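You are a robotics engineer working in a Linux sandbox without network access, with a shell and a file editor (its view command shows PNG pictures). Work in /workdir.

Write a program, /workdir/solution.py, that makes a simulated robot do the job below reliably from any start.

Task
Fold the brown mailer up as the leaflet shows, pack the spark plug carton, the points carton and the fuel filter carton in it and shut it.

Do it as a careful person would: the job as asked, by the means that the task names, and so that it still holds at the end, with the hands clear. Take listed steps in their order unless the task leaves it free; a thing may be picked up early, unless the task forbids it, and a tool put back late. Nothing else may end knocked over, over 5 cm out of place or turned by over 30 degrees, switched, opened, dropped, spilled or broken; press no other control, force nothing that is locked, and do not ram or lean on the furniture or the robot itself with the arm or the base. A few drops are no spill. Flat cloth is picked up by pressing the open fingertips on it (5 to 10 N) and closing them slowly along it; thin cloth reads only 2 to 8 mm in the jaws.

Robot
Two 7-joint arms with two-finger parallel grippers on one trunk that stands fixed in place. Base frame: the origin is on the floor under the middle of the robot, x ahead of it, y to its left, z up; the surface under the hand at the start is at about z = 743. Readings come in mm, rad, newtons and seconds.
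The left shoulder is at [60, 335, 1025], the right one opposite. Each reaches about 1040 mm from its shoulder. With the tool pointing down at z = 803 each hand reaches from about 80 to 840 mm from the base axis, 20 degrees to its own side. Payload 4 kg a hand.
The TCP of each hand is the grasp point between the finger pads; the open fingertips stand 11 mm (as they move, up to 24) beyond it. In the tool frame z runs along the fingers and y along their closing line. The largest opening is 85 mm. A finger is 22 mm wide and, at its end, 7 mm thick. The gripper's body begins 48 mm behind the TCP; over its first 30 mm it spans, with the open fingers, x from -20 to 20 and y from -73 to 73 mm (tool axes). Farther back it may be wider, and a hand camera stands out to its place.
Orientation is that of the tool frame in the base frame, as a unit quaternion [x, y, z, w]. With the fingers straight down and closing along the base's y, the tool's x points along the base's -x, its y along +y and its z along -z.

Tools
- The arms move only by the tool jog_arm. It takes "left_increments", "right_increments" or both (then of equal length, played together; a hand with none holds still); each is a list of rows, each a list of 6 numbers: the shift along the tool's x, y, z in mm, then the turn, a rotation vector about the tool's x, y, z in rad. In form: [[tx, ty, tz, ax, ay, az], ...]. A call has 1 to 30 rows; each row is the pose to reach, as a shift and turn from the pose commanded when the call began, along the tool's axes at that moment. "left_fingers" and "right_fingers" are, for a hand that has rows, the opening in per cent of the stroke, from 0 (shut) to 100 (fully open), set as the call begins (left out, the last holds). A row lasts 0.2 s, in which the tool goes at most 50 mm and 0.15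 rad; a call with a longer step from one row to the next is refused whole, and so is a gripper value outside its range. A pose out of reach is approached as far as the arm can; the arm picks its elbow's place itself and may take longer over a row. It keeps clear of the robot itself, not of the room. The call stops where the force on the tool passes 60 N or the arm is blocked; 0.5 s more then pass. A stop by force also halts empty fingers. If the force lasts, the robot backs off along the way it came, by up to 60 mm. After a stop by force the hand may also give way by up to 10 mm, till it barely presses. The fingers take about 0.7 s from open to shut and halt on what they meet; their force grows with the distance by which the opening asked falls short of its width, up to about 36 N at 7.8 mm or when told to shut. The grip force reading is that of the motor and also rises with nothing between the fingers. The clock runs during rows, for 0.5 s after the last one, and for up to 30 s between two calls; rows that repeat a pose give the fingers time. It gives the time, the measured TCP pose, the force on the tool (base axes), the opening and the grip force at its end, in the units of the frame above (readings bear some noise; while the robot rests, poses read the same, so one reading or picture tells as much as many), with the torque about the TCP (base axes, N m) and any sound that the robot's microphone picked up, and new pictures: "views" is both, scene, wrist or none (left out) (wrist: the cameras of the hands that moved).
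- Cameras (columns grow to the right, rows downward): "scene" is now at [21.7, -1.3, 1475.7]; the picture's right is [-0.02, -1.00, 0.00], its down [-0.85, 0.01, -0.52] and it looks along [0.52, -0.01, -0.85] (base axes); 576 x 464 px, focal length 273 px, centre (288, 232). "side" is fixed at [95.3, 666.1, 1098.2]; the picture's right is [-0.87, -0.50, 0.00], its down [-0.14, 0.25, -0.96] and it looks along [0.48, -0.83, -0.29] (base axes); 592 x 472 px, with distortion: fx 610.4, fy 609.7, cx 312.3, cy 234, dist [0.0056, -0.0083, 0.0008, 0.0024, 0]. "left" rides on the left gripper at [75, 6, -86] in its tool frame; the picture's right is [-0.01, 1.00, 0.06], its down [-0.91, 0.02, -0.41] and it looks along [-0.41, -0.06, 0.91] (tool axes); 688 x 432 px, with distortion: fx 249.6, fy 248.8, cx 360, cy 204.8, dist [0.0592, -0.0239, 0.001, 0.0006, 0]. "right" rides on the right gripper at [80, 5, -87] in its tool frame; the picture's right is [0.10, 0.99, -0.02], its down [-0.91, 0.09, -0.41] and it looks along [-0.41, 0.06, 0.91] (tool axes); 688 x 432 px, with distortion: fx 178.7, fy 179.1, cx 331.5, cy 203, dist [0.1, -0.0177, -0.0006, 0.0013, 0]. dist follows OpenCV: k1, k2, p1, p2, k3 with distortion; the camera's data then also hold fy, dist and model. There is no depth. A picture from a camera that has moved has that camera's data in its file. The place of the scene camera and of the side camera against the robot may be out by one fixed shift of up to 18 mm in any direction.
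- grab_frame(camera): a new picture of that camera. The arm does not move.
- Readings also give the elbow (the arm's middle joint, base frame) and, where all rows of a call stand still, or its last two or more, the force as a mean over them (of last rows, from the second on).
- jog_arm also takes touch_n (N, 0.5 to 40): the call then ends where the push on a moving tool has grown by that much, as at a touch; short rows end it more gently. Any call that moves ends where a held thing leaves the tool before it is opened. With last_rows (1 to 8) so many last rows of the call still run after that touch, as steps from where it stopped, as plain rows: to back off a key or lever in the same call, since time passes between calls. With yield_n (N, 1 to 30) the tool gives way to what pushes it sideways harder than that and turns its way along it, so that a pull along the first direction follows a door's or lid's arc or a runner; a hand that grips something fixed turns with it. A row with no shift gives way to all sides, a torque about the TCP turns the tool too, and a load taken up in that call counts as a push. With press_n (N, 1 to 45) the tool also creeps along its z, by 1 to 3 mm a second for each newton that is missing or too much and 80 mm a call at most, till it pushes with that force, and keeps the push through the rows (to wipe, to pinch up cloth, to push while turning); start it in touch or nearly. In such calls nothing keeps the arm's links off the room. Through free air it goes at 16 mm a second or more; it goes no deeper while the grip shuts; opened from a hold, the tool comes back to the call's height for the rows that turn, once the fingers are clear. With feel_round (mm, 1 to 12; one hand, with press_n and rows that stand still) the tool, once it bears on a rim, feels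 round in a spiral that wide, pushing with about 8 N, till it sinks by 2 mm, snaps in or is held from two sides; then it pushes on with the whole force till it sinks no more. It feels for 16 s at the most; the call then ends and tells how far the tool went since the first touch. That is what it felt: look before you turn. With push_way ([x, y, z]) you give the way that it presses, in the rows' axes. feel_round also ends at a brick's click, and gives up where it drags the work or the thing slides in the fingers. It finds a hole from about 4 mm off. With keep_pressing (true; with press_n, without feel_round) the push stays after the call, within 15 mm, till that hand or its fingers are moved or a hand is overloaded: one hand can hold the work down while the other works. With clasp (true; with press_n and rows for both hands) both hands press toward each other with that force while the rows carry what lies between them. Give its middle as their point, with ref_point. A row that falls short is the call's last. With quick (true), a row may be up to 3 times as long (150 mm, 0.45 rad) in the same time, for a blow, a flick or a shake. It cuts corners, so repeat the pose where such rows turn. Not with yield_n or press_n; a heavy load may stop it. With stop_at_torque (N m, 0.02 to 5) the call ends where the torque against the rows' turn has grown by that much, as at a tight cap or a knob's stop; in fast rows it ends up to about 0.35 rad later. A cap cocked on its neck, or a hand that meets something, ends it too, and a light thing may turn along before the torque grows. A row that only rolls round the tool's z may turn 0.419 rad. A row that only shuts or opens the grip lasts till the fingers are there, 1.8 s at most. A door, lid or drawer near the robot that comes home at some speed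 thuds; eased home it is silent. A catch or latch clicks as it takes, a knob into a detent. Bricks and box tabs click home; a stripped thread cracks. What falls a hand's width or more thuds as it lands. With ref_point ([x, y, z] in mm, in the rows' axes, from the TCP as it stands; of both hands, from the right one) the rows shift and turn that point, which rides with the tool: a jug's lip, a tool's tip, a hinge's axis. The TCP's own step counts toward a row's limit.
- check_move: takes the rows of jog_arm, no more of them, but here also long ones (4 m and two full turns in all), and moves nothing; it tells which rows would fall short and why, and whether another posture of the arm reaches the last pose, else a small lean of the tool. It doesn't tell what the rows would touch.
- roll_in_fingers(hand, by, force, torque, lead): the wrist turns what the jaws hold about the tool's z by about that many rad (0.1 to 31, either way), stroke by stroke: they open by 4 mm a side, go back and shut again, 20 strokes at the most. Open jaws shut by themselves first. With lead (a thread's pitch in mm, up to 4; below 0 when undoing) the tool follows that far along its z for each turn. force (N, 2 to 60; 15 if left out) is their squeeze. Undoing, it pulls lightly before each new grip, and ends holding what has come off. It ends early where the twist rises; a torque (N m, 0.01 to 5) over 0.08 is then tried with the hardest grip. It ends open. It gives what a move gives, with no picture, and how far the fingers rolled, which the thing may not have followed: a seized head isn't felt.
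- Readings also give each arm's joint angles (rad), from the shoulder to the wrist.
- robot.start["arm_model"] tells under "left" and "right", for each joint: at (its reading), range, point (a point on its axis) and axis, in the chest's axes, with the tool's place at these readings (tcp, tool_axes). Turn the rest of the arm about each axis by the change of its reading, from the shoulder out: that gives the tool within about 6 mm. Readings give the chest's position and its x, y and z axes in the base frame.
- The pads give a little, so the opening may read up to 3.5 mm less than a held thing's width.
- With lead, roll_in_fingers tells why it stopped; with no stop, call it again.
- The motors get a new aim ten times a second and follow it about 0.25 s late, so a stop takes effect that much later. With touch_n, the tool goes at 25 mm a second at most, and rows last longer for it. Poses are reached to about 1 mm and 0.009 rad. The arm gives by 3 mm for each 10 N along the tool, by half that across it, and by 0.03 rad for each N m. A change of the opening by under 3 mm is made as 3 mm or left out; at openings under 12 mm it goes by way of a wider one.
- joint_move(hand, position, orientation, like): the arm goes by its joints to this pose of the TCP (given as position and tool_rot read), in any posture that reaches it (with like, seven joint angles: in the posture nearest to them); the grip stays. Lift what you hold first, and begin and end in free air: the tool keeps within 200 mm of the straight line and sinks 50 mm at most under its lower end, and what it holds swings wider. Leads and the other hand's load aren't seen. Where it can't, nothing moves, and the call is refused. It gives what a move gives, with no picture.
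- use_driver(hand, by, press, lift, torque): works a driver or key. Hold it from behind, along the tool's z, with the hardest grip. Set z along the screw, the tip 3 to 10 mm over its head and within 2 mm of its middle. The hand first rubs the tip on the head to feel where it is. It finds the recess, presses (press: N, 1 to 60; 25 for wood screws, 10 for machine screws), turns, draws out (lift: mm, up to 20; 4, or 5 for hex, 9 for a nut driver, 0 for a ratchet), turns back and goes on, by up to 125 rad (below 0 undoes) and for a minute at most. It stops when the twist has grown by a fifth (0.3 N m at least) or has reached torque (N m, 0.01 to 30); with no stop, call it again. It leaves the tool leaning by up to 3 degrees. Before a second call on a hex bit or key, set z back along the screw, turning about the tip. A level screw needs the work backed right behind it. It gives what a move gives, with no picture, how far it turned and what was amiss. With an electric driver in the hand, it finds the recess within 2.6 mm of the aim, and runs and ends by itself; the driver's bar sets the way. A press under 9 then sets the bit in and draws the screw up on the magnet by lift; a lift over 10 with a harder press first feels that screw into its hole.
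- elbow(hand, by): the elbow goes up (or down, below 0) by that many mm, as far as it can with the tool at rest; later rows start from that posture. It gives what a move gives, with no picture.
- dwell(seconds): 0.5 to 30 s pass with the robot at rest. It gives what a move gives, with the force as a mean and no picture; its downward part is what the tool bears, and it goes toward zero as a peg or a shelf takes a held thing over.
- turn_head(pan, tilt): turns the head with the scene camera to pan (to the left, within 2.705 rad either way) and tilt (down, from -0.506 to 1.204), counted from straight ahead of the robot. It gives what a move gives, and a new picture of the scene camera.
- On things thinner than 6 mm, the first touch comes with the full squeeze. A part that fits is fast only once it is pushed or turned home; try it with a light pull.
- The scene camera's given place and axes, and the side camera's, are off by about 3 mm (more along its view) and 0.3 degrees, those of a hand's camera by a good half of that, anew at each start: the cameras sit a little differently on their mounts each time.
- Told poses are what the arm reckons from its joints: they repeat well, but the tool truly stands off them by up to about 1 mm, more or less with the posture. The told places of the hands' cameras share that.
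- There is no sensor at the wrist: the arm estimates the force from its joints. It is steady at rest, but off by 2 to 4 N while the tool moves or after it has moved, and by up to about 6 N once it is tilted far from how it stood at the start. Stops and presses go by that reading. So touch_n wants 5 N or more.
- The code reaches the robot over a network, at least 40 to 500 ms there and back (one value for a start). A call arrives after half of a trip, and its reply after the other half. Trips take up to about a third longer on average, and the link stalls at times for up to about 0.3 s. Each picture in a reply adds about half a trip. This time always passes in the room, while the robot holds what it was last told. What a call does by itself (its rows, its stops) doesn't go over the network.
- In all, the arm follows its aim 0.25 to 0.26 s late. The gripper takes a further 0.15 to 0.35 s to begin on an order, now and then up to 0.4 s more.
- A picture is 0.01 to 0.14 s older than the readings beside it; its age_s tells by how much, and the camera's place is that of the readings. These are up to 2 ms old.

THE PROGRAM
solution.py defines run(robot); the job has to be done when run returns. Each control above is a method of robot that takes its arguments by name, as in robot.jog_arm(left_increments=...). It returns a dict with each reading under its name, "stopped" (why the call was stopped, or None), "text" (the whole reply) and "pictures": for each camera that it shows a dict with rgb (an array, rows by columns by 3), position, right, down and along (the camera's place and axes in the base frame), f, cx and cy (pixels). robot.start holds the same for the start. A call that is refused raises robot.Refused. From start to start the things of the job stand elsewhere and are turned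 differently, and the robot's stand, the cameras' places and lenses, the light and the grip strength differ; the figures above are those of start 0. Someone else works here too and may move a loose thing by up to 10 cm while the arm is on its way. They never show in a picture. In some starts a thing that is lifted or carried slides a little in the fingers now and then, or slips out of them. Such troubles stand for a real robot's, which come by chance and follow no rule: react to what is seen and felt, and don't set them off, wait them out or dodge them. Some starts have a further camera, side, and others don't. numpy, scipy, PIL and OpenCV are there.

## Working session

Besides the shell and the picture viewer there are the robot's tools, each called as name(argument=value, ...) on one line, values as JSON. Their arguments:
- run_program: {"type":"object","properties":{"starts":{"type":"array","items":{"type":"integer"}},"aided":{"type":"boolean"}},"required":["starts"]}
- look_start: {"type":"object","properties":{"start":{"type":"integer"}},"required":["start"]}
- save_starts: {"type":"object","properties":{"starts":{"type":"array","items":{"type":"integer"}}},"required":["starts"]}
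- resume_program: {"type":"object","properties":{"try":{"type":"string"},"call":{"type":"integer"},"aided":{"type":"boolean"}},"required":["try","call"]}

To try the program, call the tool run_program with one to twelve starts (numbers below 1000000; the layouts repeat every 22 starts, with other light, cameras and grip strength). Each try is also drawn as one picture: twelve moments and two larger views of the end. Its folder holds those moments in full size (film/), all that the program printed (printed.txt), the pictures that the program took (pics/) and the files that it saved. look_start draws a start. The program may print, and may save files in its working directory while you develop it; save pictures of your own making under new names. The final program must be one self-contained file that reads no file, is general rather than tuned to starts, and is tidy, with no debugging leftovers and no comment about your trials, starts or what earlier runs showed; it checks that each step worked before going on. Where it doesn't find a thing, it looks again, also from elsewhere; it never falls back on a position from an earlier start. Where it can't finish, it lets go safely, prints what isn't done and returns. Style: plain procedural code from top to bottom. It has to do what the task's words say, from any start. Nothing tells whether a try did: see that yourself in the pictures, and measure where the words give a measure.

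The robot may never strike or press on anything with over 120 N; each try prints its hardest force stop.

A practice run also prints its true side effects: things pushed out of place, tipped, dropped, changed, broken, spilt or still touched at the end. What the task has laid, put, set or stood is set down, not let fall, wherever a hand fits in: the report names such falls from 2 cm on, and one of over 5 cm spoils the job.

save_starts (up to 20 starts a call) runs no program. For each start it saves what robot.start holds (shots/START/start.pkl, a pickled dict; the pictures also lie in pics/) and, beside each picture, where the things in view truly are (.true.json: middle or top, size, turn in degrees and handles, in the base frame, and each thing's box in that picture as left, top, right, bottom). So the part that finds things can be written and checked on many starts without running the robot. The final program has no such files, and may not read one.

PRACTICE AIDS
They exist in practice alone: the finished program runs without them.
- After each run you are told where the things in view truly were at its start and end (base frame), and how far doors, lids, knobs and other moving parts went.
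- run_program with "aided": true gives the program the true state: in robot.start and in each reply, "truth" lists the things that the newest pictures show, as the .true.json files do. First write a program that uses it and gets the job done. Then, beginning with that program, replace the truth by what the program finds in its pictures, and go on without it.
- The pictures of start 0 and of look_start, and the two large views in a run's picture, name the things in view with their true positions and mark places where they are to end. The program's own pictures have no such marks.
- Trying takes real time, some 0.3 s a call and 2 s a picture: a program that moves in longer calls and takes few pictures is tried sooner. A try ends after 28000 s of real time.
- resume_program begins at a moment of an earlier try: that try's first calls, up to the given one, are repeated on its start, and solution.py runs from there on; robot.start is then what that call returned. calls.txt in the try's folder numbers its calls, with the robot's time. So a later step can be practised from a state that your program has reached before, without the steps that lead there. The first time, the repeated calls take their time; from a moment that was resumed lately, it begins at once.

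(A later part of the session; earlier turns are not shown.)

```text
truly, parts that move: brown mailer left inner wall turns from 90 (shut) to 0 (open) degrees: 0 at the start, 0 to 109.8 on the way, 85.6 at the end; brown mailer left wall top turns from 90 (shut) to 0 (open) degrees: 0 at the start, 0 to 98.2 on the way, 93.7 at the end; brown mailer left back ear turns from 90 (shut) to 0 (open) degrees: 0 at the start, -77.9 to 160.1 on the way, 89.5 at the end; brown mailer left outer wall turns from 90 (shut) to 0 (open) degrees: -0 at the start, -0.7 to 90.5 on the way, 89.5 at the end; brown mailer left lid wing turns from 90 (shut) to 0 (open) degrees: 0 at the start, 0 to 172 on the way, 97.9 at the end; brown mailer left front ear turns from 90 (shut) to 0 (open) degrees: -0 at the start, -77.5 to 163.3 on the way, 89.5 at the end; brown mailer back wall turns from 90 (shut) to 0 (open) degrees: -0 at the start, -0.1 to 160.9 on the way, 91.2 at the end; brown mailer lid turns from 90 (shut) to 0 (open) degrees: -0 at the start, -83.5 to 91.2 on the way, 91.2 at the end
The mailer is folded, packed and shut.

start 103: the program ran to its end; ended at 1125 s after 573 calls; force stops 0; side effects: none; picture: runs/067_start103/film.png
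truly, at the start (base frame, mm): brown mailer middle [455.0, 42.0, 748.0], turned -131.0 degrees; spark plug carton middle [436.0, -268.0, 759.0], turned -34.0 degrees; brown mailer inside top [458.0, 40.0, 749.0], turned -131.0 degrees; points carton middle [524.0, 440.0, 759.0], turned -120.0 degrees; fuel filter carton middle [606.0, -278.0, 759.0], turned -107.0 degrees; brown mailer right lid wing middle [513.0, -151.0, 748.0], turned to 0.0 degrees (shut 90.0, open 0.0); brown mailer left front ear middle [469.0, 188.0, 748.0], turned to -0.0 degrees (shut 90.0, open 0.0); brown mailer left wall top middle [559.0, 163.0, 748.0], turned to 0.0 degrees (shut 90.0, open 0.0); brown mailer left inner wall middle [580.0, 187.0, 748.0], turned to 0.0 degrees (shut 90.0, open 0.0); brown mailer left outer wall middle [538.0, 139.0, 748.0], turned to -0.0 degrees (shut 90.0, open 0.0); brown mailer right back ear middle [440.0, -104.0, 748.0], turned to 0.0 degrees (shut 90.0, open 0.0); brown mailer lid middle [583.0, -68.0, 748.0], turned to -0.0 degrees (shut 90.0, open 0.0); brown mailer tuck flap middle [644.0, -121.0, 748.0], turned to -0.0 degrees (shut 90.0, open 0.0); brown mailer front wall middle [390.0, 98.0, 748.0], turned to 0.0 degrees (shut 90.0, open 0.0); brown mailer back wall middle [520.0, -14.0, 748.0], turned to -0.0 degrees (shut 90.0, open 0.0); brown mailer left back ear middle [597.0, 78.0, 748.0], turned to 0.0 degrees (shut 90.0, open 0.0)
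truly, at the end (base frame, mm): brown mailer middle [522.0, 73.0, 748.0], turned 93.0 degrees; spark plug carton middle [520.0, 14.0, 762.0], turned 3.0 degrees; brown mailer inside top [518.0, 73.0, 749.0], turned 93.0 degrees; points carton middle [496.0, 86.0, 762.0], turned -86.0 degrees; fuel filter carton middle [542.0, 88.0, 762.0], turned -87.0 degrees; brown mailer right wall top middle [516.0, 169.0, 805.0], turned to 93.8 degrees (shut 90.0, open 0.0); brown mailer left wall top middle [528.0, -22.0, 805.0], turned to 93.7 degrees (shut 90.0, open 0.0); brown mailer right outer wall middle [516.0, 172.0, 777.0], turned to 89.5 degrees (shut 90.0, open 0.0); brown mailer left outer wall middle [528.0, -25.0, 777.0], turned to 89.5 degrees (shut 90.0, open 0.0); brown mailer right lid wing middle [516.0, 157.0, 782.0], turned to 98.7 degrees (shut 90.0, open 0.0); brown mailer right back ear middle [485.0, 167.0, 775.0], turned to 89.5 degrees (shut 90.0, open 0.0); brown mailer right inner wall middle [516.0, 165.0, 777.0], turned to 85.5 degrees (shut 90.0, open 0.0); brown mailer left back ear middle [497.0, -23.0, 775.0], turned to 89.5 degrees (shut 90.0, open 0.0); brown mailer left lid wing middle [526.0, -10.0, 782.0], turned to 98.8 degrees (shut 90.0, open 0.0); brown mailer left inner wall middle [527.0, -18.0, 777.0], turned to 85.6 degrees (shut 90.0, open 0.0); brown mailer right front ear middle [548.0, 170.0, 776.0], turned to 89.5 degrees (shut 90.0, open 0.0)
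truly, parts that move: brown mailer right lid wing turns from 90 (shut) to 0 (open) degrees: 0 at the start, -0.1 to 172 on the way, 98.7 at the end; brown mailer left front ear turns from 90 (shut) to 0 (open) degrees: -0 at the start, -78.7 to 161.4 on the way, 89.5 at the end; brown mailer left wall top turns from 90 (shut) to 0 (open) degrees: 0 at the start, 0 to 94.9 on the way, 93.7 at the end; brown mailer left inner wall turns from 90 (shut) to 0 (open) degrees: 0 at the start, 0 to 108.9 on the way, 85.6 at the end; brown mailer left outer wall turns from 90 (shut) to 0 (open) degrees: -0 at the start, -0 to 90.4 on the way, 89.5 at the end; brown mailer right back ear turns from 90 (shut) to 0 (open) degrees: 0 at the start, -78 to 162.9 on the way, 89.5 at the end; brown mailer lid turns from 90 (shut) to 0 (open) degrees: -0 at the start, -83.1 to 91.3 on the way, 91.3 at the end; brown mailer tuck flap turns from 90 (shut) to 0 (open) degrees: -0 at the start, -0.2 to 114.1 on the way, 88.2 at the end
The mailer is folded, packed and shut.

start 104: the program ran to its end; ended at 976 s after 560 calls; force stops 0; side effects: none; picture: runs/067_start104/film.png
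truly, at the start (base frame, mm): brown mailer middle [431.0, -1.0, 734.0], turned -74.0 degrees; spark plug carton middle [431.0, -304.0, 745.0], turned -23.0 degrees; brown mailer inside top [435.0, 1.0, 736.0], turned -74.0 degrees; points carton middle [582.0, 307.0, 745.0], turned -120.0 degrees; fuel filter carton middle [534.0, -333.0, 745.0], turned 65.0 degrees; brown mailer left back ear middle [478.0, 138.0, 734.0], turned to 0.0 degrees (shut 90.0, open 0.0); brown mailer left lid wing middle [564.0, 151.0, 734.0], turned to 0.0 degrees (shut 90.0, open 0.0); brown mailer left wall top middle [386.0, 153.0, 734.0], turned to 0.0 degrees (shut 90.0, open 0.0); brown mailer left inner wall middle [377.0, 183.0, 734.0], turned to 0.0 degrees (shut 90.0, open 0.0); brown mailer left outer wall middle [395.0, 122.0, 734.0], turned to -0.0 degrees (shut 90.0, open 0.0); brown mailer right inner wall middle [485.0, -184.0, 734.0], turned to 0.0 degrees (shut 90.0, open 0.0); brown mailer right wall top middle [476.0, -154.0, 734.0], turned to 0.0 degrees (shut 90.0, open 0.0); brown mailer lid middle [593.0, 47.0, 734.0], turned to -0.0 degrees (shut 90.0, open 0.0); brown mailer back wall middle [513.0, 24.0, 734.0], turned to -0.0 degrees (shut 90.0, open 0.0); brown mailer right outer wall middle [467.0, -123.0, 734.0], turned to -0.0 degrees (shut 90.0, open 0.0); brown mailer right front ear middle [384.0, -139.0, 734.0], turned to -0.0 degrees (shut 90.0, open 0.0)
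truly, at the end (base frame, mm): brown mailer middle [518.0, -13.0, 734.0], turned 87.0 degrees; spark plug carton middle [511.0, -70.0, 748.0], turned -3.0 degrees; brown mailer inside top [514.0, -13.0, 736.0], turned 87.0 degrees; points carton middle [493.0, 3.0, 748.0], turned -92.0 degrees; fuel filter carton middle [540.0, 2.0, 748.0], turned 87.0 degrees; brown mailer right wall top middle [523.0, 82.0, 792.0], turned to 92.6 degrees (shut 90.0, open 0.0); brown mailer left wall top middle [513.0, -109.0, 792.0], turned to 94.1 degrees (shut 90.0, open 0.0); brown mailer right outer wall middle [523.0, 85.0, 764.0], turned to 89.5 degrees (shut 90.0, open 0.0); brown mailer left outer wall middle [513.0, -112.0, 764.0], turned to 89.5 degrees (shut 90.0, open 0.0); brown mailer right lid wing middle [522.0, 71.0, 769.0], turned to 97.7 degrees (shut 90.0, open 0.0); brown mailer right back ear middle [492.0, 83.0, 762.0], turned to 89.5 degrees (shut 90.0, open 0.0); brown mailer right inner wall middle [522.0, 78.0, 764.0], turned to 86.7 degrees (shut 90.0, open 0.0); brown mailer left lid wing middle [513.0, -98.0, 769.0], turned to 97.7 degrees (shut 90.0, open 0.0); brown mailer left back ear middle [482.0, -107.0, 762.0], turned to 89.5 degrees (shut 90.0, open 0.0); brown mailer left inner wall middle [513.0, -105.0, 763.0], turned to 85.2 degrees (shut 90.0, open 0.0); brown mailer right front ear middle [555.0, 80.0, 762.0], turned to 89.5 degrees (shut 90.0, open 0.0)
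truly, parts that move: brown mailer left back ear turns from 90 (shut) to 0 (open) degrees: 0 at the start, -78.4 to 160.5 on the way, 89.5 at the end; brown mailer left lid wing turns from 90 (shut) to 0 (open) degrees: 0 at the start, -0.1 to 172 on the way, 97.7 at the end; brown mailer left wall top turns from 90 (shut) to 0 (open) degrees: 0 at the start, 0 to 94.9 on the way, 94.1 at the end; brown mailer left inner wall turns from 90 (shut) to 0 (open) degrees: 0 at the start, 0 to 108.1 on the way, 85.2 at the end; brown mailer left outer wall turns from 90 (shut) to 0 (open) degrees: -0 at the start, -0 to 90.4 on the way, 89.5 at the end; brown mailer right inner wall turns from 90 (shut) to 0 (open) degrees: 0 at the start, 0 to 109 on the way, 86.7 at the end; brown mailer right wall top turns from 90 (shut) to 0 (open) degrees: 0 at the start, 0 to 93.9 on the way, 92.6 at the end; brown mailer lid turns from 90 (shut) to 0 (open) degrees: -0 at the start, -83.2 to 91.3 on the way, 91.3 at the end
The mailer is folded, packed and shut.

start 105: the program ran to its end; ended at 1147 s after 563 calls; force stops 0; side effects: none; picture: runs/067_start105/film.png
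truly, at the start (base frame, mm): brown mailer middle [545.0, -29.0, 742.0], turned 130.0 degrees; spark plug carton middle [729.0, -272.0, 753.0], turned -21.0 degrees; brown mailer inside top [542.0, -31.0, 743.0], turned 130.0 degrees; points carton middle [500.0, -338.0, 752.0], turned -114.0 degrees; fuel filter carton middle [656.0, 284.0, 753.0], turned -167.0 degrees; brown mailer left lid wing middle [484.0, -221.0, 742.0], turned to 0.0 degrees (shut 90.0, open 0.0); brown mailer right front ear middle [533.0, 117.0, 742.0], turned to -0.0 degrees (shut 90.0, open 0.0); brown mailer left back ear middle [558.0, -175.0, 742.0], turned to 0.0 degrees (shut 90.0, open 0.0); brown mailer right inner wall middle [422.0, 118.0, 742.0], turned to 0.0 degrees (shut 90.0, open 0.0); brown mailer right wall top middle [443.0, 94.0, 742.0], turned to 0.0 degrees (shut 90.0, open 0.0); brown mailer right outer wall middle [463.0, 69.0, 742.0], turned to -0.0 degrees (shut 90.0, open 0.0); brown mailer lid middle [415.0, -138.0, 742.0], turned to -0.0 degrees (shut 90.0, open 0.0); brown mailer tuck flap middle [354.0, -189.0, 742.0], turned to -0.0 degrees (shut 90.0, open 0.0); brown mailer back wall middle [480.0, -84.0, 742.0], turned to -0.0 degrees (shut 90.0, open 0.0); brown mailer left outer wall middle [627.0, -127.0, 742.0], turned to -0.0 degrees (shut 90.0, open 0.0); brown mailer front wall middle [611.0, 26.0, 742.0], turned to 0.0 degrees (shut 90.0, open 0.0)
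truly, at the end (base frame, mm): brown mailer middle [530.0, 33.0, 742.0], turned 92.0 degrees; spark plug carton middle [528.0, -22.0, 756.0], turned 1.0 degrees; brown mailer inside top [526.0, 33.0, 743.0], turned 92.0 degrees; points carton middle [504.0, 48.0, 755.0], turned -88.0 degrees; fuel filter carton middle [551.0, 50.0, 756.0], turned 92.0 degrees; brown mailer right wall top middle [528.0, 128.0, 799.0], turned to 93.2 degrees (shut 90.0, open 0.0); brown mailer left wall top middle [533.0, -62.0, 799.0], turned to 94.6 degrees (shut 90.0, open 0.0); brown mailer right outer wall middle [528.0, 132.0, 771.0], turned to 89.5 degrees (shut 90.0, open 0.0); brown mailer left outer wall middle [533.0, -65.0, 771.0], turned to 89.6 degrees (shut 90.0, open 0.0); brown mailer right lid wing middle [528.0, 117.0, 776.0], turned to 98.1 degrees (shut 90.0, open 0.0); brown mailer right back ear middle [497.0, 127.0, 769.0], turned to 89.5 degrees (shut 90.0, open 0.0); brown mailer left lid wing middle [532.0, -51.0, 776.0], turned to 98.3 degrees (shut 90.0, open 0.0); brown mailer right inner wall middle [528.0, 125.0, 771.0], turned to 86.1 degrees (shut 90.0, open 0.0); brown mailer left back ear middle [502.0, -63.0, 769.0], turned to 89.5 degrees (shut 90.0, open 0.0); brown mailer left inner wall middle [533.0, -58.0, 771.0], turned to 84.7 degrees (shut 90.0, open 0.0); brown mailer right front ear middle [560.0, 129.0, 770.0], turned to 89.5 degrees (shut 90.0, open 0.0)
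truly, parts that move: brown mailer left lid wing turns from 90 (shut) to 0 (open) degrees: 0 at the start, 0 to 172 on the way, 98.3 at the end; brown mailer right front ear turns from 90 (shut) to 0 (open) degrees: -0 at the start, -77.8 to 159.9 on the way, 89.5 at the end; brown mailer left back ear turns from 90 (shut) to 0 (open) degrees: 0 at the start, -78.9 to 163.2 on the way, 89.5 at the end; brown mailer right inner wall turns from 90 (shut) to 0 (open) degrees: 0 at the start, 0 to 110.5 on the way, 86.1 at the end; brown mailer right wall top turns from 90 (shut) to 0 (open) degrees: 0 at the start, 0 to 95.1 on the way, 93.2 at the end; brown mailer right outer wall turns from 90 (shut) to 0 (open) degrees: -0 at the start, -0 to 90.5 on the way, 89.5 at the end; brown mailer lid turns from 90 (shut) to 0 (open) degrees: -0 at the start, -83.5 to 91.2 on the way, 91.2 at the end; brown mailer tuck flap turns from 90 (shut) to 0 (open) degrees: -0 at the start, -1.5 to 115.1 on the way, 88.4 at the end
The mailer is folded, packed and shut.

start 106: the program ran to its end; ended at 969 s after 551 calls; force stops 0; side effects: none; picture: runs/067_start106/film.png
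truly, at the start (base frame, mm): brown mailer middle [440.0, 31.0, 736.0], turned -104.0 degrees; spark plug carton middle [674.0, -297.0, 748.0], turned -139.0 degrees; brown mailer inside top [444.0, 30.0, 738.0], turned -104.0 degrees; points carton middle [400.0, 430.0, 746.0], turned 8.0 degrees; fuel filter carton middle [669.0, -206.0, 747.0], turned 155.0 degrees; brown mailer left inner wall middle [486.0, 217.0, 736.0], turned to 0.0 degrees (shut 90.0, open 0.0); brown mailer left wall top middle [478.0, 187.0, 736.0], turned to 0.0 degrees (shut 90.0, open 0.0); brown mailer left outer wall middle [470.0, 155.0, 736.0], turned to -0.0 degrees (shut 90.0, open 0.0); brown mailer left back ear middle [550.0, 127.0, 736.0], turned to 0.0 degrees (shut 90.0, open 0.0); brown mailer left front ear middle [387.0, 168.0, 736.0], turned to -0.0 degrees (shut 90.0, open 0.0); brown mailer right back ear middle [493.0, -105.0, 736.0], turned to 0.0 degrees (shut 90.0, open 0.0); brown mailer left lid wing middle [631.0, 95.0, 736.0], turned to 0.0 degrees (shut 90.0, open 0.0); brown mailer right lid wing middle [579.0, -115.0, 736.0], turned to 0.0 degrees (shut 90.0, open 0.0); brown mailer right inner wall middle [394.0, -155.0, 736.0], turned to 0.0 degrees (shut 90.0, open 0.0); brown mailer right wall top middle [401.0, -124.0, 736.0], turned to 0.0 degrees (shut 90.0, open 0.0); brown mailer right outer wall middle [409.0, -92.0, 736.0], turned to -0.0 degrees (shut 90.0, open 0.0)
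truly, at the end (base frame, mm): brown mailer middle [530.0, 27.0, 736.0], turned 95.0 degrees; spark plug carton middle [534.0, -30.0, 751.0], turned -175.0 degrees; brown mailer inside top [526.0, 27.0, 738.0], turned 95.0 degrees; points carton middle [504.0, 40.0, 749.0], turned -85.0 degrees; fuel filter carton middle [552.0, 44.0, 750.0], turned 94.0 degrees; brown mailer right wall top middle [523.0, 122.0, 794.0], turned to 93.7 degrees (shut 90.0, open 0.0); brown mailer left wall top middle [538.0, -68.0, 794.0], turned to 93.6 degrees (shut 90.0, open 0.0); brown mailer right outer wall middle [522.0, 125.0, 766.0], turned to 89.5 degrees (shut 90.0, open 0.0); brown mailer left outer wall middle [539.0, -71.0, 766.0], turned to 89.5 degrees (shut 90.0, open 0.0); brown mailer right lid wing middle [523.0, 111.0, 771.0], turned to 97.7 degrees (shut 90.0, open 0.0); brown mailer right back ear middle [492.0, 119.0, 763.0], turned to 89.5 degrees (shut 90.0, open 0.0); brown mailer left lid wing middle [537.0, -57.0, 771.0], turned to 98.4 degrees (shut 90.0, open 0.0); brown mailer right inner wall middle [523.0, 118.0, 765.0], turned to 85.5 degrees (shut 90.0, open 0.0); brown mailer left back ear middle [507.0, -70.0, 763.0], turned to 89.5 degrees (shut 90.0, open 0.0); brown mailer left inner wall middle [538.0, -64.0, 765.0], turned to 85.6 degrees (shut 90.0, open 0.0); brown mailer right front ear middle [555.0, 124.0, 764.0], turned to 89.5 degrees (shut 90.0, open 0.0)
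truly, parts that move: brown mailer left inner wall turns from 90 (shut) to 0 (open) degrees: 0 at the start, 0 to 109.4 on the way, 85.6 at the end; brown mailer left wall top turns from 90 (shut) to 0 (open) degrees: 0 at the start, 0 to 94.9 on the way, 93.6 at the end; brown mailer left outer wall turns from 90 (shut) to 0 (open) degrees: -0 at the start, -0 to 90.4 on the way, 89.5 at the end; brown mailer left back ear turns from 90 (shut) to 0 (open) degrees: 0 at the start, -78.9 to 162.5 on the way, 89.5 at the end; brown mailer left front ear turns from 90 (shut) to 0 (open) degrees: -0 at the start, -78.2 to 161.6 on the way, 89.5 at the end; brown mailer right back ear turns from 90 (shut) to 0 (open) degrees: 0 at the start, -78.9 to 161.4 on the way, 89.5 at the end; brown mailer left lid wing turns from 90 (shut) to 0 (open) degrees: 0 at the start, 0 to 172 on the way, 98.4 at the end; brown mailer right lid wing turns from 90 (shut) to 0 (open) degrees: 0 at the start, -0.5 to 172 on the way, 97.7 at the end
The mailer is folded, packed and shut.

start 107: the program ran to its end; ended at 940 s after 539 calls; force stops 0; side effects: none; picture: runs/067_start107/film.png
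truly, at the start (base frame, mm): brown mailer middle [625.0, 1.0, 734.0], turned 88.0 degrees; spark plug carton middle [628.0, 432.0, 744.0], turned 163.0 degrees; brown mailer inside top [621.0, 1.0, 736.0], turned 88.0 degrees; points carton middle [882.0, -221.0, 745.0], turned 72.0 degrees; fuel filter carton middle [601.0, -294.0, 745.0], turned 161.0 degrees; brown mailer right back ear middle [544.0, 123.0, 734.0], turned to 0.0 degrees (shut 90.0, open 0.0); brown mailer left back ear middle [537.0, -116.0, 734.0], turned to 0.0 degrees (shut 90.0, open 0.0); brown mailer left inner wall middle [619.0, -191.0, 734.0], turned to 0.0 degrees (shut 90.0, open 0.0); brown mailer left lid wing middle [451.0, -102.0, 734.0], turned to 0.0 degrees (shut 90.0, open 0.0); brown mailer right lid wing middle [458.0, 114.0, 734.0], turned to 0.0 degrees (shut 90.0, open 0.0); brown mailer left wall top middle [620.0, -159.0, 734.0], turned to 0.0 degrees (shut 90.0, open 0.0); brown mailer right wall top middle [629.0, 161.0, 734.0], turned to 0.0 degrees (shut 90.0, open 0.0); brown mailer right inner wall middle [630.0, 192.0, 734.0], turned to 0.0 degrees (shut 90.0, open 0.0); brown mailer right outer wall middle [628.0, 128.0, 734.0], turned to -0.0 degrees (shut 90.0, open 0.0); brown mailer left outer wall middle [621.0, -127.0, 734.0], turned to -0.0 degrees (shut 90.0, open 0.0); brown mailer back wall middle [539.0, 3.0, 734.0], turned to -0.0 degrees (shut 90.0, open 0.0)
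truly, at the end (base frame, mm): brown mailer middle [544.0, 59.0, 734.0], turned 90.0 degrees; spark plug carton middle [541.0, 3.0, 747.0], turned -180.0 degrees; brown mailer inside top [540.0, 59.0, 736.0], turned 90.0 degrees; points carton middle [519.0, 75.0, 748.0], turned 91.0 degrees; fuel filter carton middle [566.0, 75.0, 748.0], turned 90.0 degrees; brown mailer left wall top middle [544.0, -37.0, 792.0], turned to 93.0 degrees (shut 90.0, open 0.0); brown mailer right wall top middle [543.0, 154.0, 792.0], turned to 94.2 degrees (shut 90.0, open 0.0); brown mailer left outer wall middle [544.0, -40.0, 763.0], turned to 89.5 degrees (shut 90.0, open 0.0); brown mailer right outer wall middle [543.0, 157.0, 763.0], turned to 89.5 degrees (shut 90.0, open 0.0); brown mailer left lid wing middle [544.0, -26.0, 769.0], turned to 97.2 degrees (shut 90.0, open 0.0); brown mailer right lid wing middle [543.0, 143.0, 769.0], turned to 97.5 degrees (shut 90.0, open 0.0); brown mailer left back ear middle [513.0, -37.0, 761.0], turned to 89.5 degrees (shut 90.0, open 0.0); brown mailer right back ear middle [512.0, 154.0, 761.0], turned to 89.5 degrees (shut 90.0, open 0.0); brown mailer left inner wall middle [544.0, -33.0, 763.0], turned to 86.3 degrees (shut 90.0, open 0.0); brown mailer right inner wall middle [543.0, 150.0, 763.0], turned to 85.1 degrees (shut 90.0, open 0.0); brown mailer left front ear middle [576.0, -36.0, 762.0], turned to 89.5 degrees (shut 90.0, open 0.0)
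truly, parts that move: brown mailer right back ear turns from 90 (shut) to 0 (open) degrees: 0 at the start, -77.4 to 164.2 on the way, 89.5 at the end; brown mailer left back ear turns from 90 (shut) to 0 (open) degrees: 0 at the start, -77.4 to 162.1 on the way, 89.5 at the end; brown mailer left inner wall turns from 90 (shut) to 0 (open) degrees: 0 at the start, 0 to 108.9 on the way, 86.3 at the end; brown mailer left lid wing turns from 90 (shut) to 0 (open) degrees: 0 at the start, 0 to 172 on the way, 97.2 at the end; brown mailer right lid wing turns from 90 (shut) to 0 (open) degrees: 0 at the start, -0.3 to 172 on the way, 97.5 at the end; brown mailer left wall top turns from 90 (shut) to 0 (open) degrees: 0 at the start, 0 to 98.3 on the way, 93 at the end; brown mailer right wall top turns from 90 (shut) to 0 (open) degrees: 0 at the start, 0 to 94.9 on the way, 94.2 at the end; brown mailer right inner wall turns from 90 (shut) to 0 (open) degrees: 0 at the start, 0 to 109.5 on the way, 85.1 at the end
The mailer is folded, packed and shut.

start 108: the program ran to its end; ended at 1063 s after 608 calls; force stops 0; side effects: none; picture: runs/067_start108/film.png
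truly, at the start (base frame, mm): brown mailer middle [448.0, 4.0, 749.0], turned -97.0 degrees; spark plug carton middle [670.0, -175.0, 760.0], turned -158.0 degrees; brown mailer inside top [452.0, 4.0, 750.0], turned -97.0 degrees; points carton middle [623.0, 184.0, 760.0], turned -151.0 degrees; fuel filter carton middle [570.0, -245.0, 761.0], turned -119.0 degrees; brown mailer left back ear middle [546.0, 113.0, 749.0], turned to 0.0 degrees (shut 90.0, open 0.0); brown mailer left wall top middle [467.0, 163.0, 749.0], turned to 0.0 degrees (shut 90.0, open 0.0); brown mailer left outer wall middle [463.0, 131.0, 749.0], turned to -0.0 degrees (shut 90.0, open 0.0); brown mailer left inner wall middle [471.0, 194.0, 749.0], turned to 0.0 degrees (shut 90.0, open 0.0); brown mailer right inner wall middle [424.0, -186.0, 749.0], turned to 0.0 degrees (shut 90.0, open 0.0); brown mailer right wall top middle [428.0, -155.0, 749.0], turned to 0.0 degrees (shut 90.0, open 0.0); brown mailer left lid wing middle [630.0, 90.0, 749.0], turned to 0.0 degrees (shut 90.0, open 0.0); brown mailer right back ear middle [516.0, -125.0, 749.0], turned to 0.0 degrees (shut 90.0, open 0.0); brown mailer left front ear middle [379.0, 133.0, 749.0], turned to -0.0 degrees (shut 90.0, open 0.0); brown mailer right outer wall middle [432.0, -122.0, 749.0], turned to -0.0 degrees (shut 90.0, open 0.0); brown mailer back wall middle [533.0, -7.0, 749.0], turned to -0.0 degrees (shut 90.0, open 0.0)
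truly, at the end (base frame, mm): brown mailer middle [531.0, -2.0, 749.0], turned 91.0 degrees; spark plug carton middle [528.0, -60.0, 763.0], turned -179.0 degrees; brown mailer inside top [527.0, -2.0, 750.0], turned 91.0 degrees; points carton middle [506.0, 14.0, 763.0], turned 90.0 degrees; fuel filter carton middle [554.0, 12.0, 764.0], turned -90.0 degrees; brown mailer left wall top middle [532.0, -97.0, 807.0], turned to 93.2 degrees (shut 90.0, open 0.0); brown mailer right wall top middle [530.0, 93.0, 807.0], turned to 94.0 degrees (shut 90.0, open 0.0); brown mailer left outer wall middle [532.0, -101.0, 778.0], turned to 89.5 degrees (shut 90.0, open 0.0); brown mailer right outer wall middle [530.0, 96.0, 778.0], turned to 89.5 degrees (shut 90.0, open 0.0); brown mailer left lid wing middle [532.0, -86.0, 784.0], turned to 97.7 degrees (shut 90.0, open 0.0); brown mailer left back ear middle [501.0, -97.0, 776.0], turned to 89.9 degrees (shut 90.0, open 0.0); brown mailer left inner wall middle [532.0, -93.0, 778.0], turned to 86.0 degrees (shut 90.0, open 0.0); brown mailer right lid wing middle [529.0, 82.0, 784.0], turned to 98.1 degrees (shut 90.0, open 0.0); brown mailer right back ear middle [499.0, 93.0, 776.0], turned to 89.5 degrees (shut 90.0, open 0.0); brown mailer right inner wall middle [530.0, 89.0, 778.0], turned to 85.3 degrees (shut 90.0, open 0.0); brown mailer left front ear middle [564.0, -97.0, 777.0], turned to 89.7 degrees (shut 90.0, open 0.0)
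truly, parts that move: brown mailer left back ear turns from 90 (shut) to 0 (open) degrees: 0 at the start, -78.2 to 163.3 on the way, 89.9 at the end; brown mailer left wall top turns from 90 (shut) to 0 (open) degrees: 0 at the start, 0 to 98.4 on the way, 93.2 at the end; brown mailer left outer wall turns from 90 (shut) to 0 (open) degrees: -0 at the start, -0 to 90.6 on the way, 89.5 at the end; brown mailer left inner wall turns from 90 (shut) to 0 (open) degrees: 0 at the start, 0 to 109.8 on the way, 86 at the end; brown mailer right inner wall turns from 90 (shut) to 0 (open) degrees: 0 at the start, 0 to 109.1 on the way, 85.3 at the end; brown mailer right wall top turns from 90 (shut) to 0 (open) degrees: 0 at the start, 0 to 94.1 on the way, 94 at the end; brown mailer left lid wing turns from 90 (shut) to 0 (open) degrees: 0 at the start, -0.2 to 172 on the way, 97.7 at the end; brown mailer right back ear turns from 90 (shut) to 0 (open) degrees: 0 at the start, -78.2 to 161.9 on the way, 89.5 at the end
Did not manage to fold the right ears.
The mailer is folded, packed and shut.

start 109: the program ran to its end; ended at 908 s after 529 calls; force stops 0; side effects: none; picture: runs/067_start109/film.png
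truly, at the start (base frame, mm): brown mailer middle [534.0, 87.0, 750.0], turned 159.0 degrees; spark plug carton middle [533.0, 378.0, 760.0], turned -142.0 degrees; brown mailer inside top [533.0, 83.0, 751.0], turned 159.0 degrees; points carton middle [704.0, -342.0, 761.0], turned -113.0 degrees; fuel filter carton middle [463.0, -318.0, 761.0], turned 126.0 degrees; brown mailer tuck flap middle [445.0, -146.0, 750.0], turned to -0.0 degrees (shut 90.0, open 0.0); brown mailer right outer wall middle [415.0, 132.0, 750.0], turned to -0.0 degrees (shut 90.0, open 0.0); brown mailer left lid wing middle [575.0, -111.0, 750.0], turned to 0.0 degrees (shut 90.0, open 0.0); brown mailer right front ear middle [452.0, 208.0, 750.0], turned to -0.0 degrees (shut 90.0, open 0.0); brown mailer right wall top middle [385.0, 144.0, 750.0], turned to -0.0 degrees (shut 90.0, open 0.0); brown mailer right inner wall middle [355.0, 155.0, 750.0], turned to 0.0 degrees (shut 90.0, open 0.0); brown mailer lid middle [474.0, -71.0, 750.0], turned to -0.0 degrees (shut 90.0, open 0.0); brown mailer right back ear middle [392.0, 51.0, 750.0], turned to 0.0 degrees (shut 90.0, open 0.0); brown mailer front wall middle [565.0, 167.0, 750.0], turned to 0.0 degrees (shut 90.0, open 0.0); brown mailer right lid wing middle [372.0, -34.0, 750.0], turned to 0.0 degrees (shut 90.0, open 0.0); brown mailer back wall middle [504.0, 7.0, 750.0], turned to -0.0 degrees (shut 90.0, open 0.0)
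truly, at the end (base frame, mm): brown mailer middle [535.0, 48.0, 750.0], turned 93.0 degrees; spark plug carton middle [536.0, -9.0, 763.0], turned -177.0 degrees; brown mailer inside top [531.0, 48.0, 751.0], turned 93.0 degrees; points carton middle [509.0, 60.0, 764.0], turned -87.0 degrees; fuel filter carton middle [559.0, 63.0, 764.0], turned 93.0 degrees; brown mailer right wall top middle [530.0, 143.0, 807.0], turned to 93.9 degrees (shut 90.0, open 0.0); brown mailer left wall top middle [540.0, -47.0, 807.0], turned to 94.1 degrees (shut 90.0, open 0.0); brown mailer right outer wall middle [530.0, 147.0, 779.0], turned to 89.5 degrees (shut 90.0, open 0.0); brown mailer left outer wall middle [540.0, -50.0, 779.0], turned to 89.5 degrees (shut 90.0, open 0.0); brown mailer right lid wing middle [530.0, 132.0, 784.0], turned to 97.2 degrees (shut 90.0, open 0.0); brown mailer right back ear middle [499.0, 141.0, 777.0], turned to 89.5 degrees (shut 90.0, open 0.0); brown mailer right inner wall middle [530.0, 139.0, 779.0], turned to 85.3 degrees (shut 90.0, open 0.0); brown mailer left lid wing middle [539.0, -36.0, 784.0], turned to 98.0 degrees (shut 90.0, open 0.0); brown mailer left back ear middle [509.0, -48.0, 777.0], turned to 89.5 degrees (shut 90.0, open 0.0); brown mailer left inner wall middle [540.0, -43.0, 779.0], turned to 85.2 degrees (shut 90.0, open 0.0); brown mailer right front ear middle [562.0, 145.0, 778.0], turned to 89.5 degrees (shut 90.0, open 0.0)
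truly, parts that move: brown mailer tuck flap turns from 90 (shut) to 0 (open) degrees: -0 at the start, -1.4 to 114.5 on the way, 88.3 at the end; brown mailer right outer wall turns from 90 (shut) to 0 (open) degrees: -0 at the start, -0 to 90.5 on the way, 89.5 at the end; brown mailer left lid wing turns from 90 (shut) to 0 (open) degrees: 0 at the start, 0 to 172 on the way, 98 at the end; brown mailer right front ear turns from 90 (shut) to 0 (open) degrees: -0 at the start, -78.6 to 160.2 on the way, 89.5 at the end; brown mailer right wall top turns from 90 (shut) to 0 (open) degrees: -0 at the start, -0 to 94.6 on the way, 93.9 at the end; brown mailer right inner wall turns from 90 (shut) to 0 (open) degrees: 0 at the start, 0 to 110 on the way, 85.3 at the end; brown mailer lid turns from 90 (shut) to 0 (open) degrees: -0 at the start, -84.9 to 91.3 on the way, 91.3 at the end; brown mailer right back ear turns from 90 (shut) to 0 (open) degrees: 0 at the start, -78.7 to 164.4 on the way, 89.5 at the end
The mailer is folded, packed and shut.

start 110: the program ran to its end; ended at 1131 s after 561 calls; force stops 0; side effects: none; picture: runs/067_start110/film.png
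truly, at the start (base frame, mm): brown mailer middle [449.0, 13.0, 744.0], turned -101.0 degrees; spark plug carton middle [552.0, -216.0, 755.0], turned -108.0 degrees; brown mailer inside top [452.0, 12.0, 746.0], turned -101.0 degrees; points carton middle [614.0, -400.0, 755.0], turned -70.0 degrees; fuel filter carton middle [613.0, 245.0, 755.0], turned -86.0 degrees; brown mailer left inner wall middle [486.0, 201.0, 744.0], turned to 0.0 degrees (shut 90.0, open 0.0); brown mailer left wall top middle [480.0, 170.0, 744.0], turned to 0.0 degrees (shut 90.0, open 0.0); brown mailer left outer wall middle [474.0, 138.0, 744.0], turned to -0.0 degrees (shut 90.0, open 0.0); brown mailer left back ear middle [555.0, 114.0, 744.0], turned to 0.0 degrees (shut 90.0, open 0.0); brown mailer left front ear middle [390.0, 147.0, 744.0], turned to -0.0 degrees (shut 90.0, open 0.0); brown mailer left lid wing middle [637.0, 86.0, 744.0], turned to 0.0 degrees (shut 90.0, open 0.0); brown mailer back wall middle [533.0, -4.0, 744.0], turned to -0.0 degrees (shut 90.0, open 0.0); brown mailer front wall middle [365.0, 30.0, 744.0], turned to 0.0 degrees (shut 90.0, open 0.0); brown mailer right inner wall middle [411.0, -175.0, 744.0], turned to 0.0 degrees (shut 90.0, open 0.0); brown mailer right wall top middle [417.0, -144.0, 744.0], turned to 0.0 degrees (shut 90.0, open 0.0); brown mailer lid middle [615.0, -20.0, 744.0], turned to -0.0 degrees (shut 90.0, open 0.0)
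truly, at the end (base frame, mm): brown mailer middle [527.0, -9.0, 744.0], turned 91.0 degrees; spark plug carton middle [525.0, -67.0, 758.0], turned -179.0 degrees; brown mailer inside top [523.0, -9.0, 746.0], turned 91.0 degrees; points carton middle [501.0, 5.0, 758.0], turned -89.0 degrees; fuel filter carton middle [549.0, 8.0, 758.0], turned -89.0 degrees; brown mailer right wall top middle [525.0, 86.0, 802.0], turned to 92.7 degrees (shut 90.0, open 0.0); brown mailer left wall top middle [529.0, -105.0, 802.0], turned to 93.8 degrees (shut 90.0, open 0.0); brown mailer right outer wall middle [525.0, 89.0, 774.0], turned to 89.5 degrees (shut 90.0, open 0.0); brown mailer left outer wall middle [529.0, -108.0, 774.0], turned to 89.5 degrees (shut 90.0, open 0.0); brown mailer right lid wing middle [525.0, 74.0, 779.0], turned to 98.4 degrees (shut 90.0, open 0.0); brown mailer right back ear middle [494.0, 85.0, 772.0], turned to 89.5 degrees (shut 90.0, open 0.0); brown mailer left lid wing middle [529.0, -94.0, 779.0], turned to 97.7 degrees (shut 90.0, open 0.0); brown mailer right inner wall middle [525.0, 82.0, 774.0], turned to 86.6 degrees (shut 90.0, open 0.0); brown mailer left back ear middle [498.0, -105.0, 772.0], turned to 89.5 degrees (shut 90.0, open 0.0); brown mailer left inner wall middle [529.0, -101.0, 773.0], turned to 85.4 degrees (shut 90.0, open 0.0); brown mailer right front ear middle [557.0, 86.0, 772.0], turned to 89.5 degrees (shut 90.0, open 0.0)
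truly, parts that move: brown mailer left inner wall turns from 90 (shut) to 0 (open) degrees: 0 at the start, 0 to 107.8 on the way, 85.4 at the end; brown mailer left wall top turns from 90 (shut) to 0 (open) degrees: 0 at the start, 0 to 98.5 on the way, 93.8 at the end; brown mailer left outer wall turns from 90 (shut) to 0 (open) degrees: -0 at the start, -0 to 90.5 on the way, 89.5 at the end; brown mailer left back ear turns from 90 (shut) to 0 (open) degrees: 0 at the start, -78.9 to 163.5 on the way, 89.5 at the end; brown mailer left front ear turns from 90 (shut) to 0 (open) degrees: -0 at the start, -77.3 to 162.9 on the way, 89.5 at the end; brown mailer left lid wing turns from 90 (shut) to 0 (open) degrees: 0 at the start, -0.3 to 172 on the way, 97.7 at the end; brown mailer back wall turns from 90 (shut) to 0 (open) degrees: -0 at the start, -0 to 161.1 on the way, 91.2 at the end; brown mailer front wall turns from 90 (shut) to 0 (open) degrees: 0 at the start, 0 to 160.7 on the way, 89.2 at the end
The mailer is folded, packed and shut.

start 111: the program ran to its end; ended at 1204 s after 559 calls; force stops 0; side effects: none; picture: runs/067_start111/film.png
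truly, at the start (base frame, mm): brown mailer middle [513.0, -11.0, 744.0], turned -116.0 degrees; spark plug carton middle [590.0, 294.0, 754.0], turned -105.0 degrees; brown mailer inside top [517.0, -13.0, 745.0], turned -116.0 degrees; points carton middle [427.0, -378.0, 754.0], turned -80.0 degrees; fuel filter carton middle [542.0, -361.0, 754.0], turned -149.0 degrees; brown mailer right inner wall middle [430.0, -184.0, 744.0], turned to 0.0 degrees (shut 90.0, open 0.0); brown mailer right wall top middle [443.0, -155.0, 744.0], turned to 0.0 degrees (shut 90.0, open 0.0); brown mailer right back ear middle [537.0, -155.0, 744.0], turned to 0.0 degrees (shut 90.0, open 0.0); brown mailer right outer wall middle [458.0, -126.0, 744.0], turned to -0.0 degrees (shut 90.0, open 0.0); brown mailer right lid wing middle [619.0, -183.0, 744.0], turned to 0.0 degrees (shut 90.0, open 0.0); brown mailer left front ear middle [489.0, 134.0, 744.0], turned to -0.0 degrees (shut 90.0, open 0.0); brown mailer right front ear middle [385.0, -82.0, 744.0], turned to -0.0 degrees (shut 90.0, open 0.0); brown mailer front wall middle [436.0, 26.0, 744.0], turned to 0.0 degrees (shut 90.0, open 0.0); brown mailer left outer wall middle [569.0, 104.0, 744.0], turned to -0.0 degrees (shut 90.0, open 0.0); brown mailer left wall top middle [583.0, 133.0, 744.0], turned to 0.0 degrees (shut 90.0, open 0.0); brown mailer back wall middle [590.0, -48.0, 744.0], turned to -0.0 degrees (shut 90.0, open 0.0)
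truly, at the end (base frame, mm): brown mailer middle [539.0, 31.0, 744.0], turned 94.0 degrees; spark plug carton middle [540.0, -27.0, 757.0], turned -177.0 degrees; brown mailer inside top [535.0, 31.0, 745.0], turned 94.0 degrees; points carton middle [513.0, 45.0, 757.0], turned -87.0 degrees; fuel filter carton middle [558.0, 47.0, 757.0], turned -87.0 degrees; brown mailer right wall top middle [533.0, 126.0, 802.0], turned to 94.0 degrees (shut 90.0, open 0.0); brown mailer left wall top middle [545.0, -64.0, 802.0], turned to 93.9 degrees (shut 90.0, open 0.0); brown mailer right outer wall middle [532.0, 129.0, 773.0], turned to 89.5 degrees (shut 90.0, open 0.0); brown mailer left outer wall middle [545.0, -67.0, 773.0], turned to 89.5 degrees (shut 90.0, open 0.0); brown mailer right lid wing middle [533.0, 114.0, 779.0], turned to 98.6 degrees (shut 90.0, open 0.0); brown mailer right back ear middle [502.0, 124.0, 771.0], turned to 89.5 degrees (shut 90.0, open 0.0); brown mailer right inner wall middle [533.0, 122.0, 773.0], turned to 85.3 degrees (shut 90.0, open 0.0); brown mailer left lid wing middle [544.0, -53.0, 779.0], turned to 98.8 degrees (shut 90.0, open 0.0); brown mailer left back ear middle [514.0, -66.0, 771.0], turned to 89.5 degrees (shut 90.0, open 0.0); brown mailer left inner wall middle [545.0, -60.0, 773.0], turned to 85.3 degrees (shut 90.0, open 0.0); brown mailer right front ear middle [564.0, 128.0, 772.0], turned to 89.5 degrees (shut 90.0, open 0.0)
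truly, parts that move: brown mailer right inner wall turns from 90 (shut) to 0 (open) degrees: 0 at the start, 0 to 109.8 on the way, 85.3 at the end; brown mailer right wall top turns from 90 (shut) to 0 (open) degrees: 0 at the start, 0 to 95.2 on the way, 94 at the end; brown mailer right back ear turns from 90 (shut) to 0 (open) degrees: 0 at the start, -77.6 to 165.7 on the way, 89.5 at the end; brown mailer right outer wall turns from 90 (shut) to 0 (open) degrees: -0 at the start, -0.5 to 90.5 on the way, 89.5 at the end; brown mailer right lid wing turns from 90 (shut) to 0 (open) degrees: 0 at the start, -0.2 to 172 on the way, 98.6 at the end; brown mailer left front ear turns from 90 (shut) to 0 (open) degrees: -0 at the start, -78.9 to 162.8 on the way, 89.5 at the end; brown mailer right front ear turns from 90 (shut) to 0 (open) degrees: -0 at the start, -78.9 to 159.7 on the way, 89.5 at the end; brown mailer front wall turns from 90 (shut) to 0 (open) degrees: 0 at the start, 0 to 161.2 on the way, 89.3 at the end
The mailer is folded, packed and shut.
```

```bash
cd /workdir && md5sum solution.py && wc -l solution.py && ls runs | tail -15
```

```text
8c427c7ed992fe42de42504fa42b1eeb  solution.py
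1432 solution.py
066_start38
066_start48
066_start63
067_start100
067_start101
067_start102
067_start103
067_start104
067_start105
067_start106
067_start107
067_start108
067_start109
067_start110
067_start111
```

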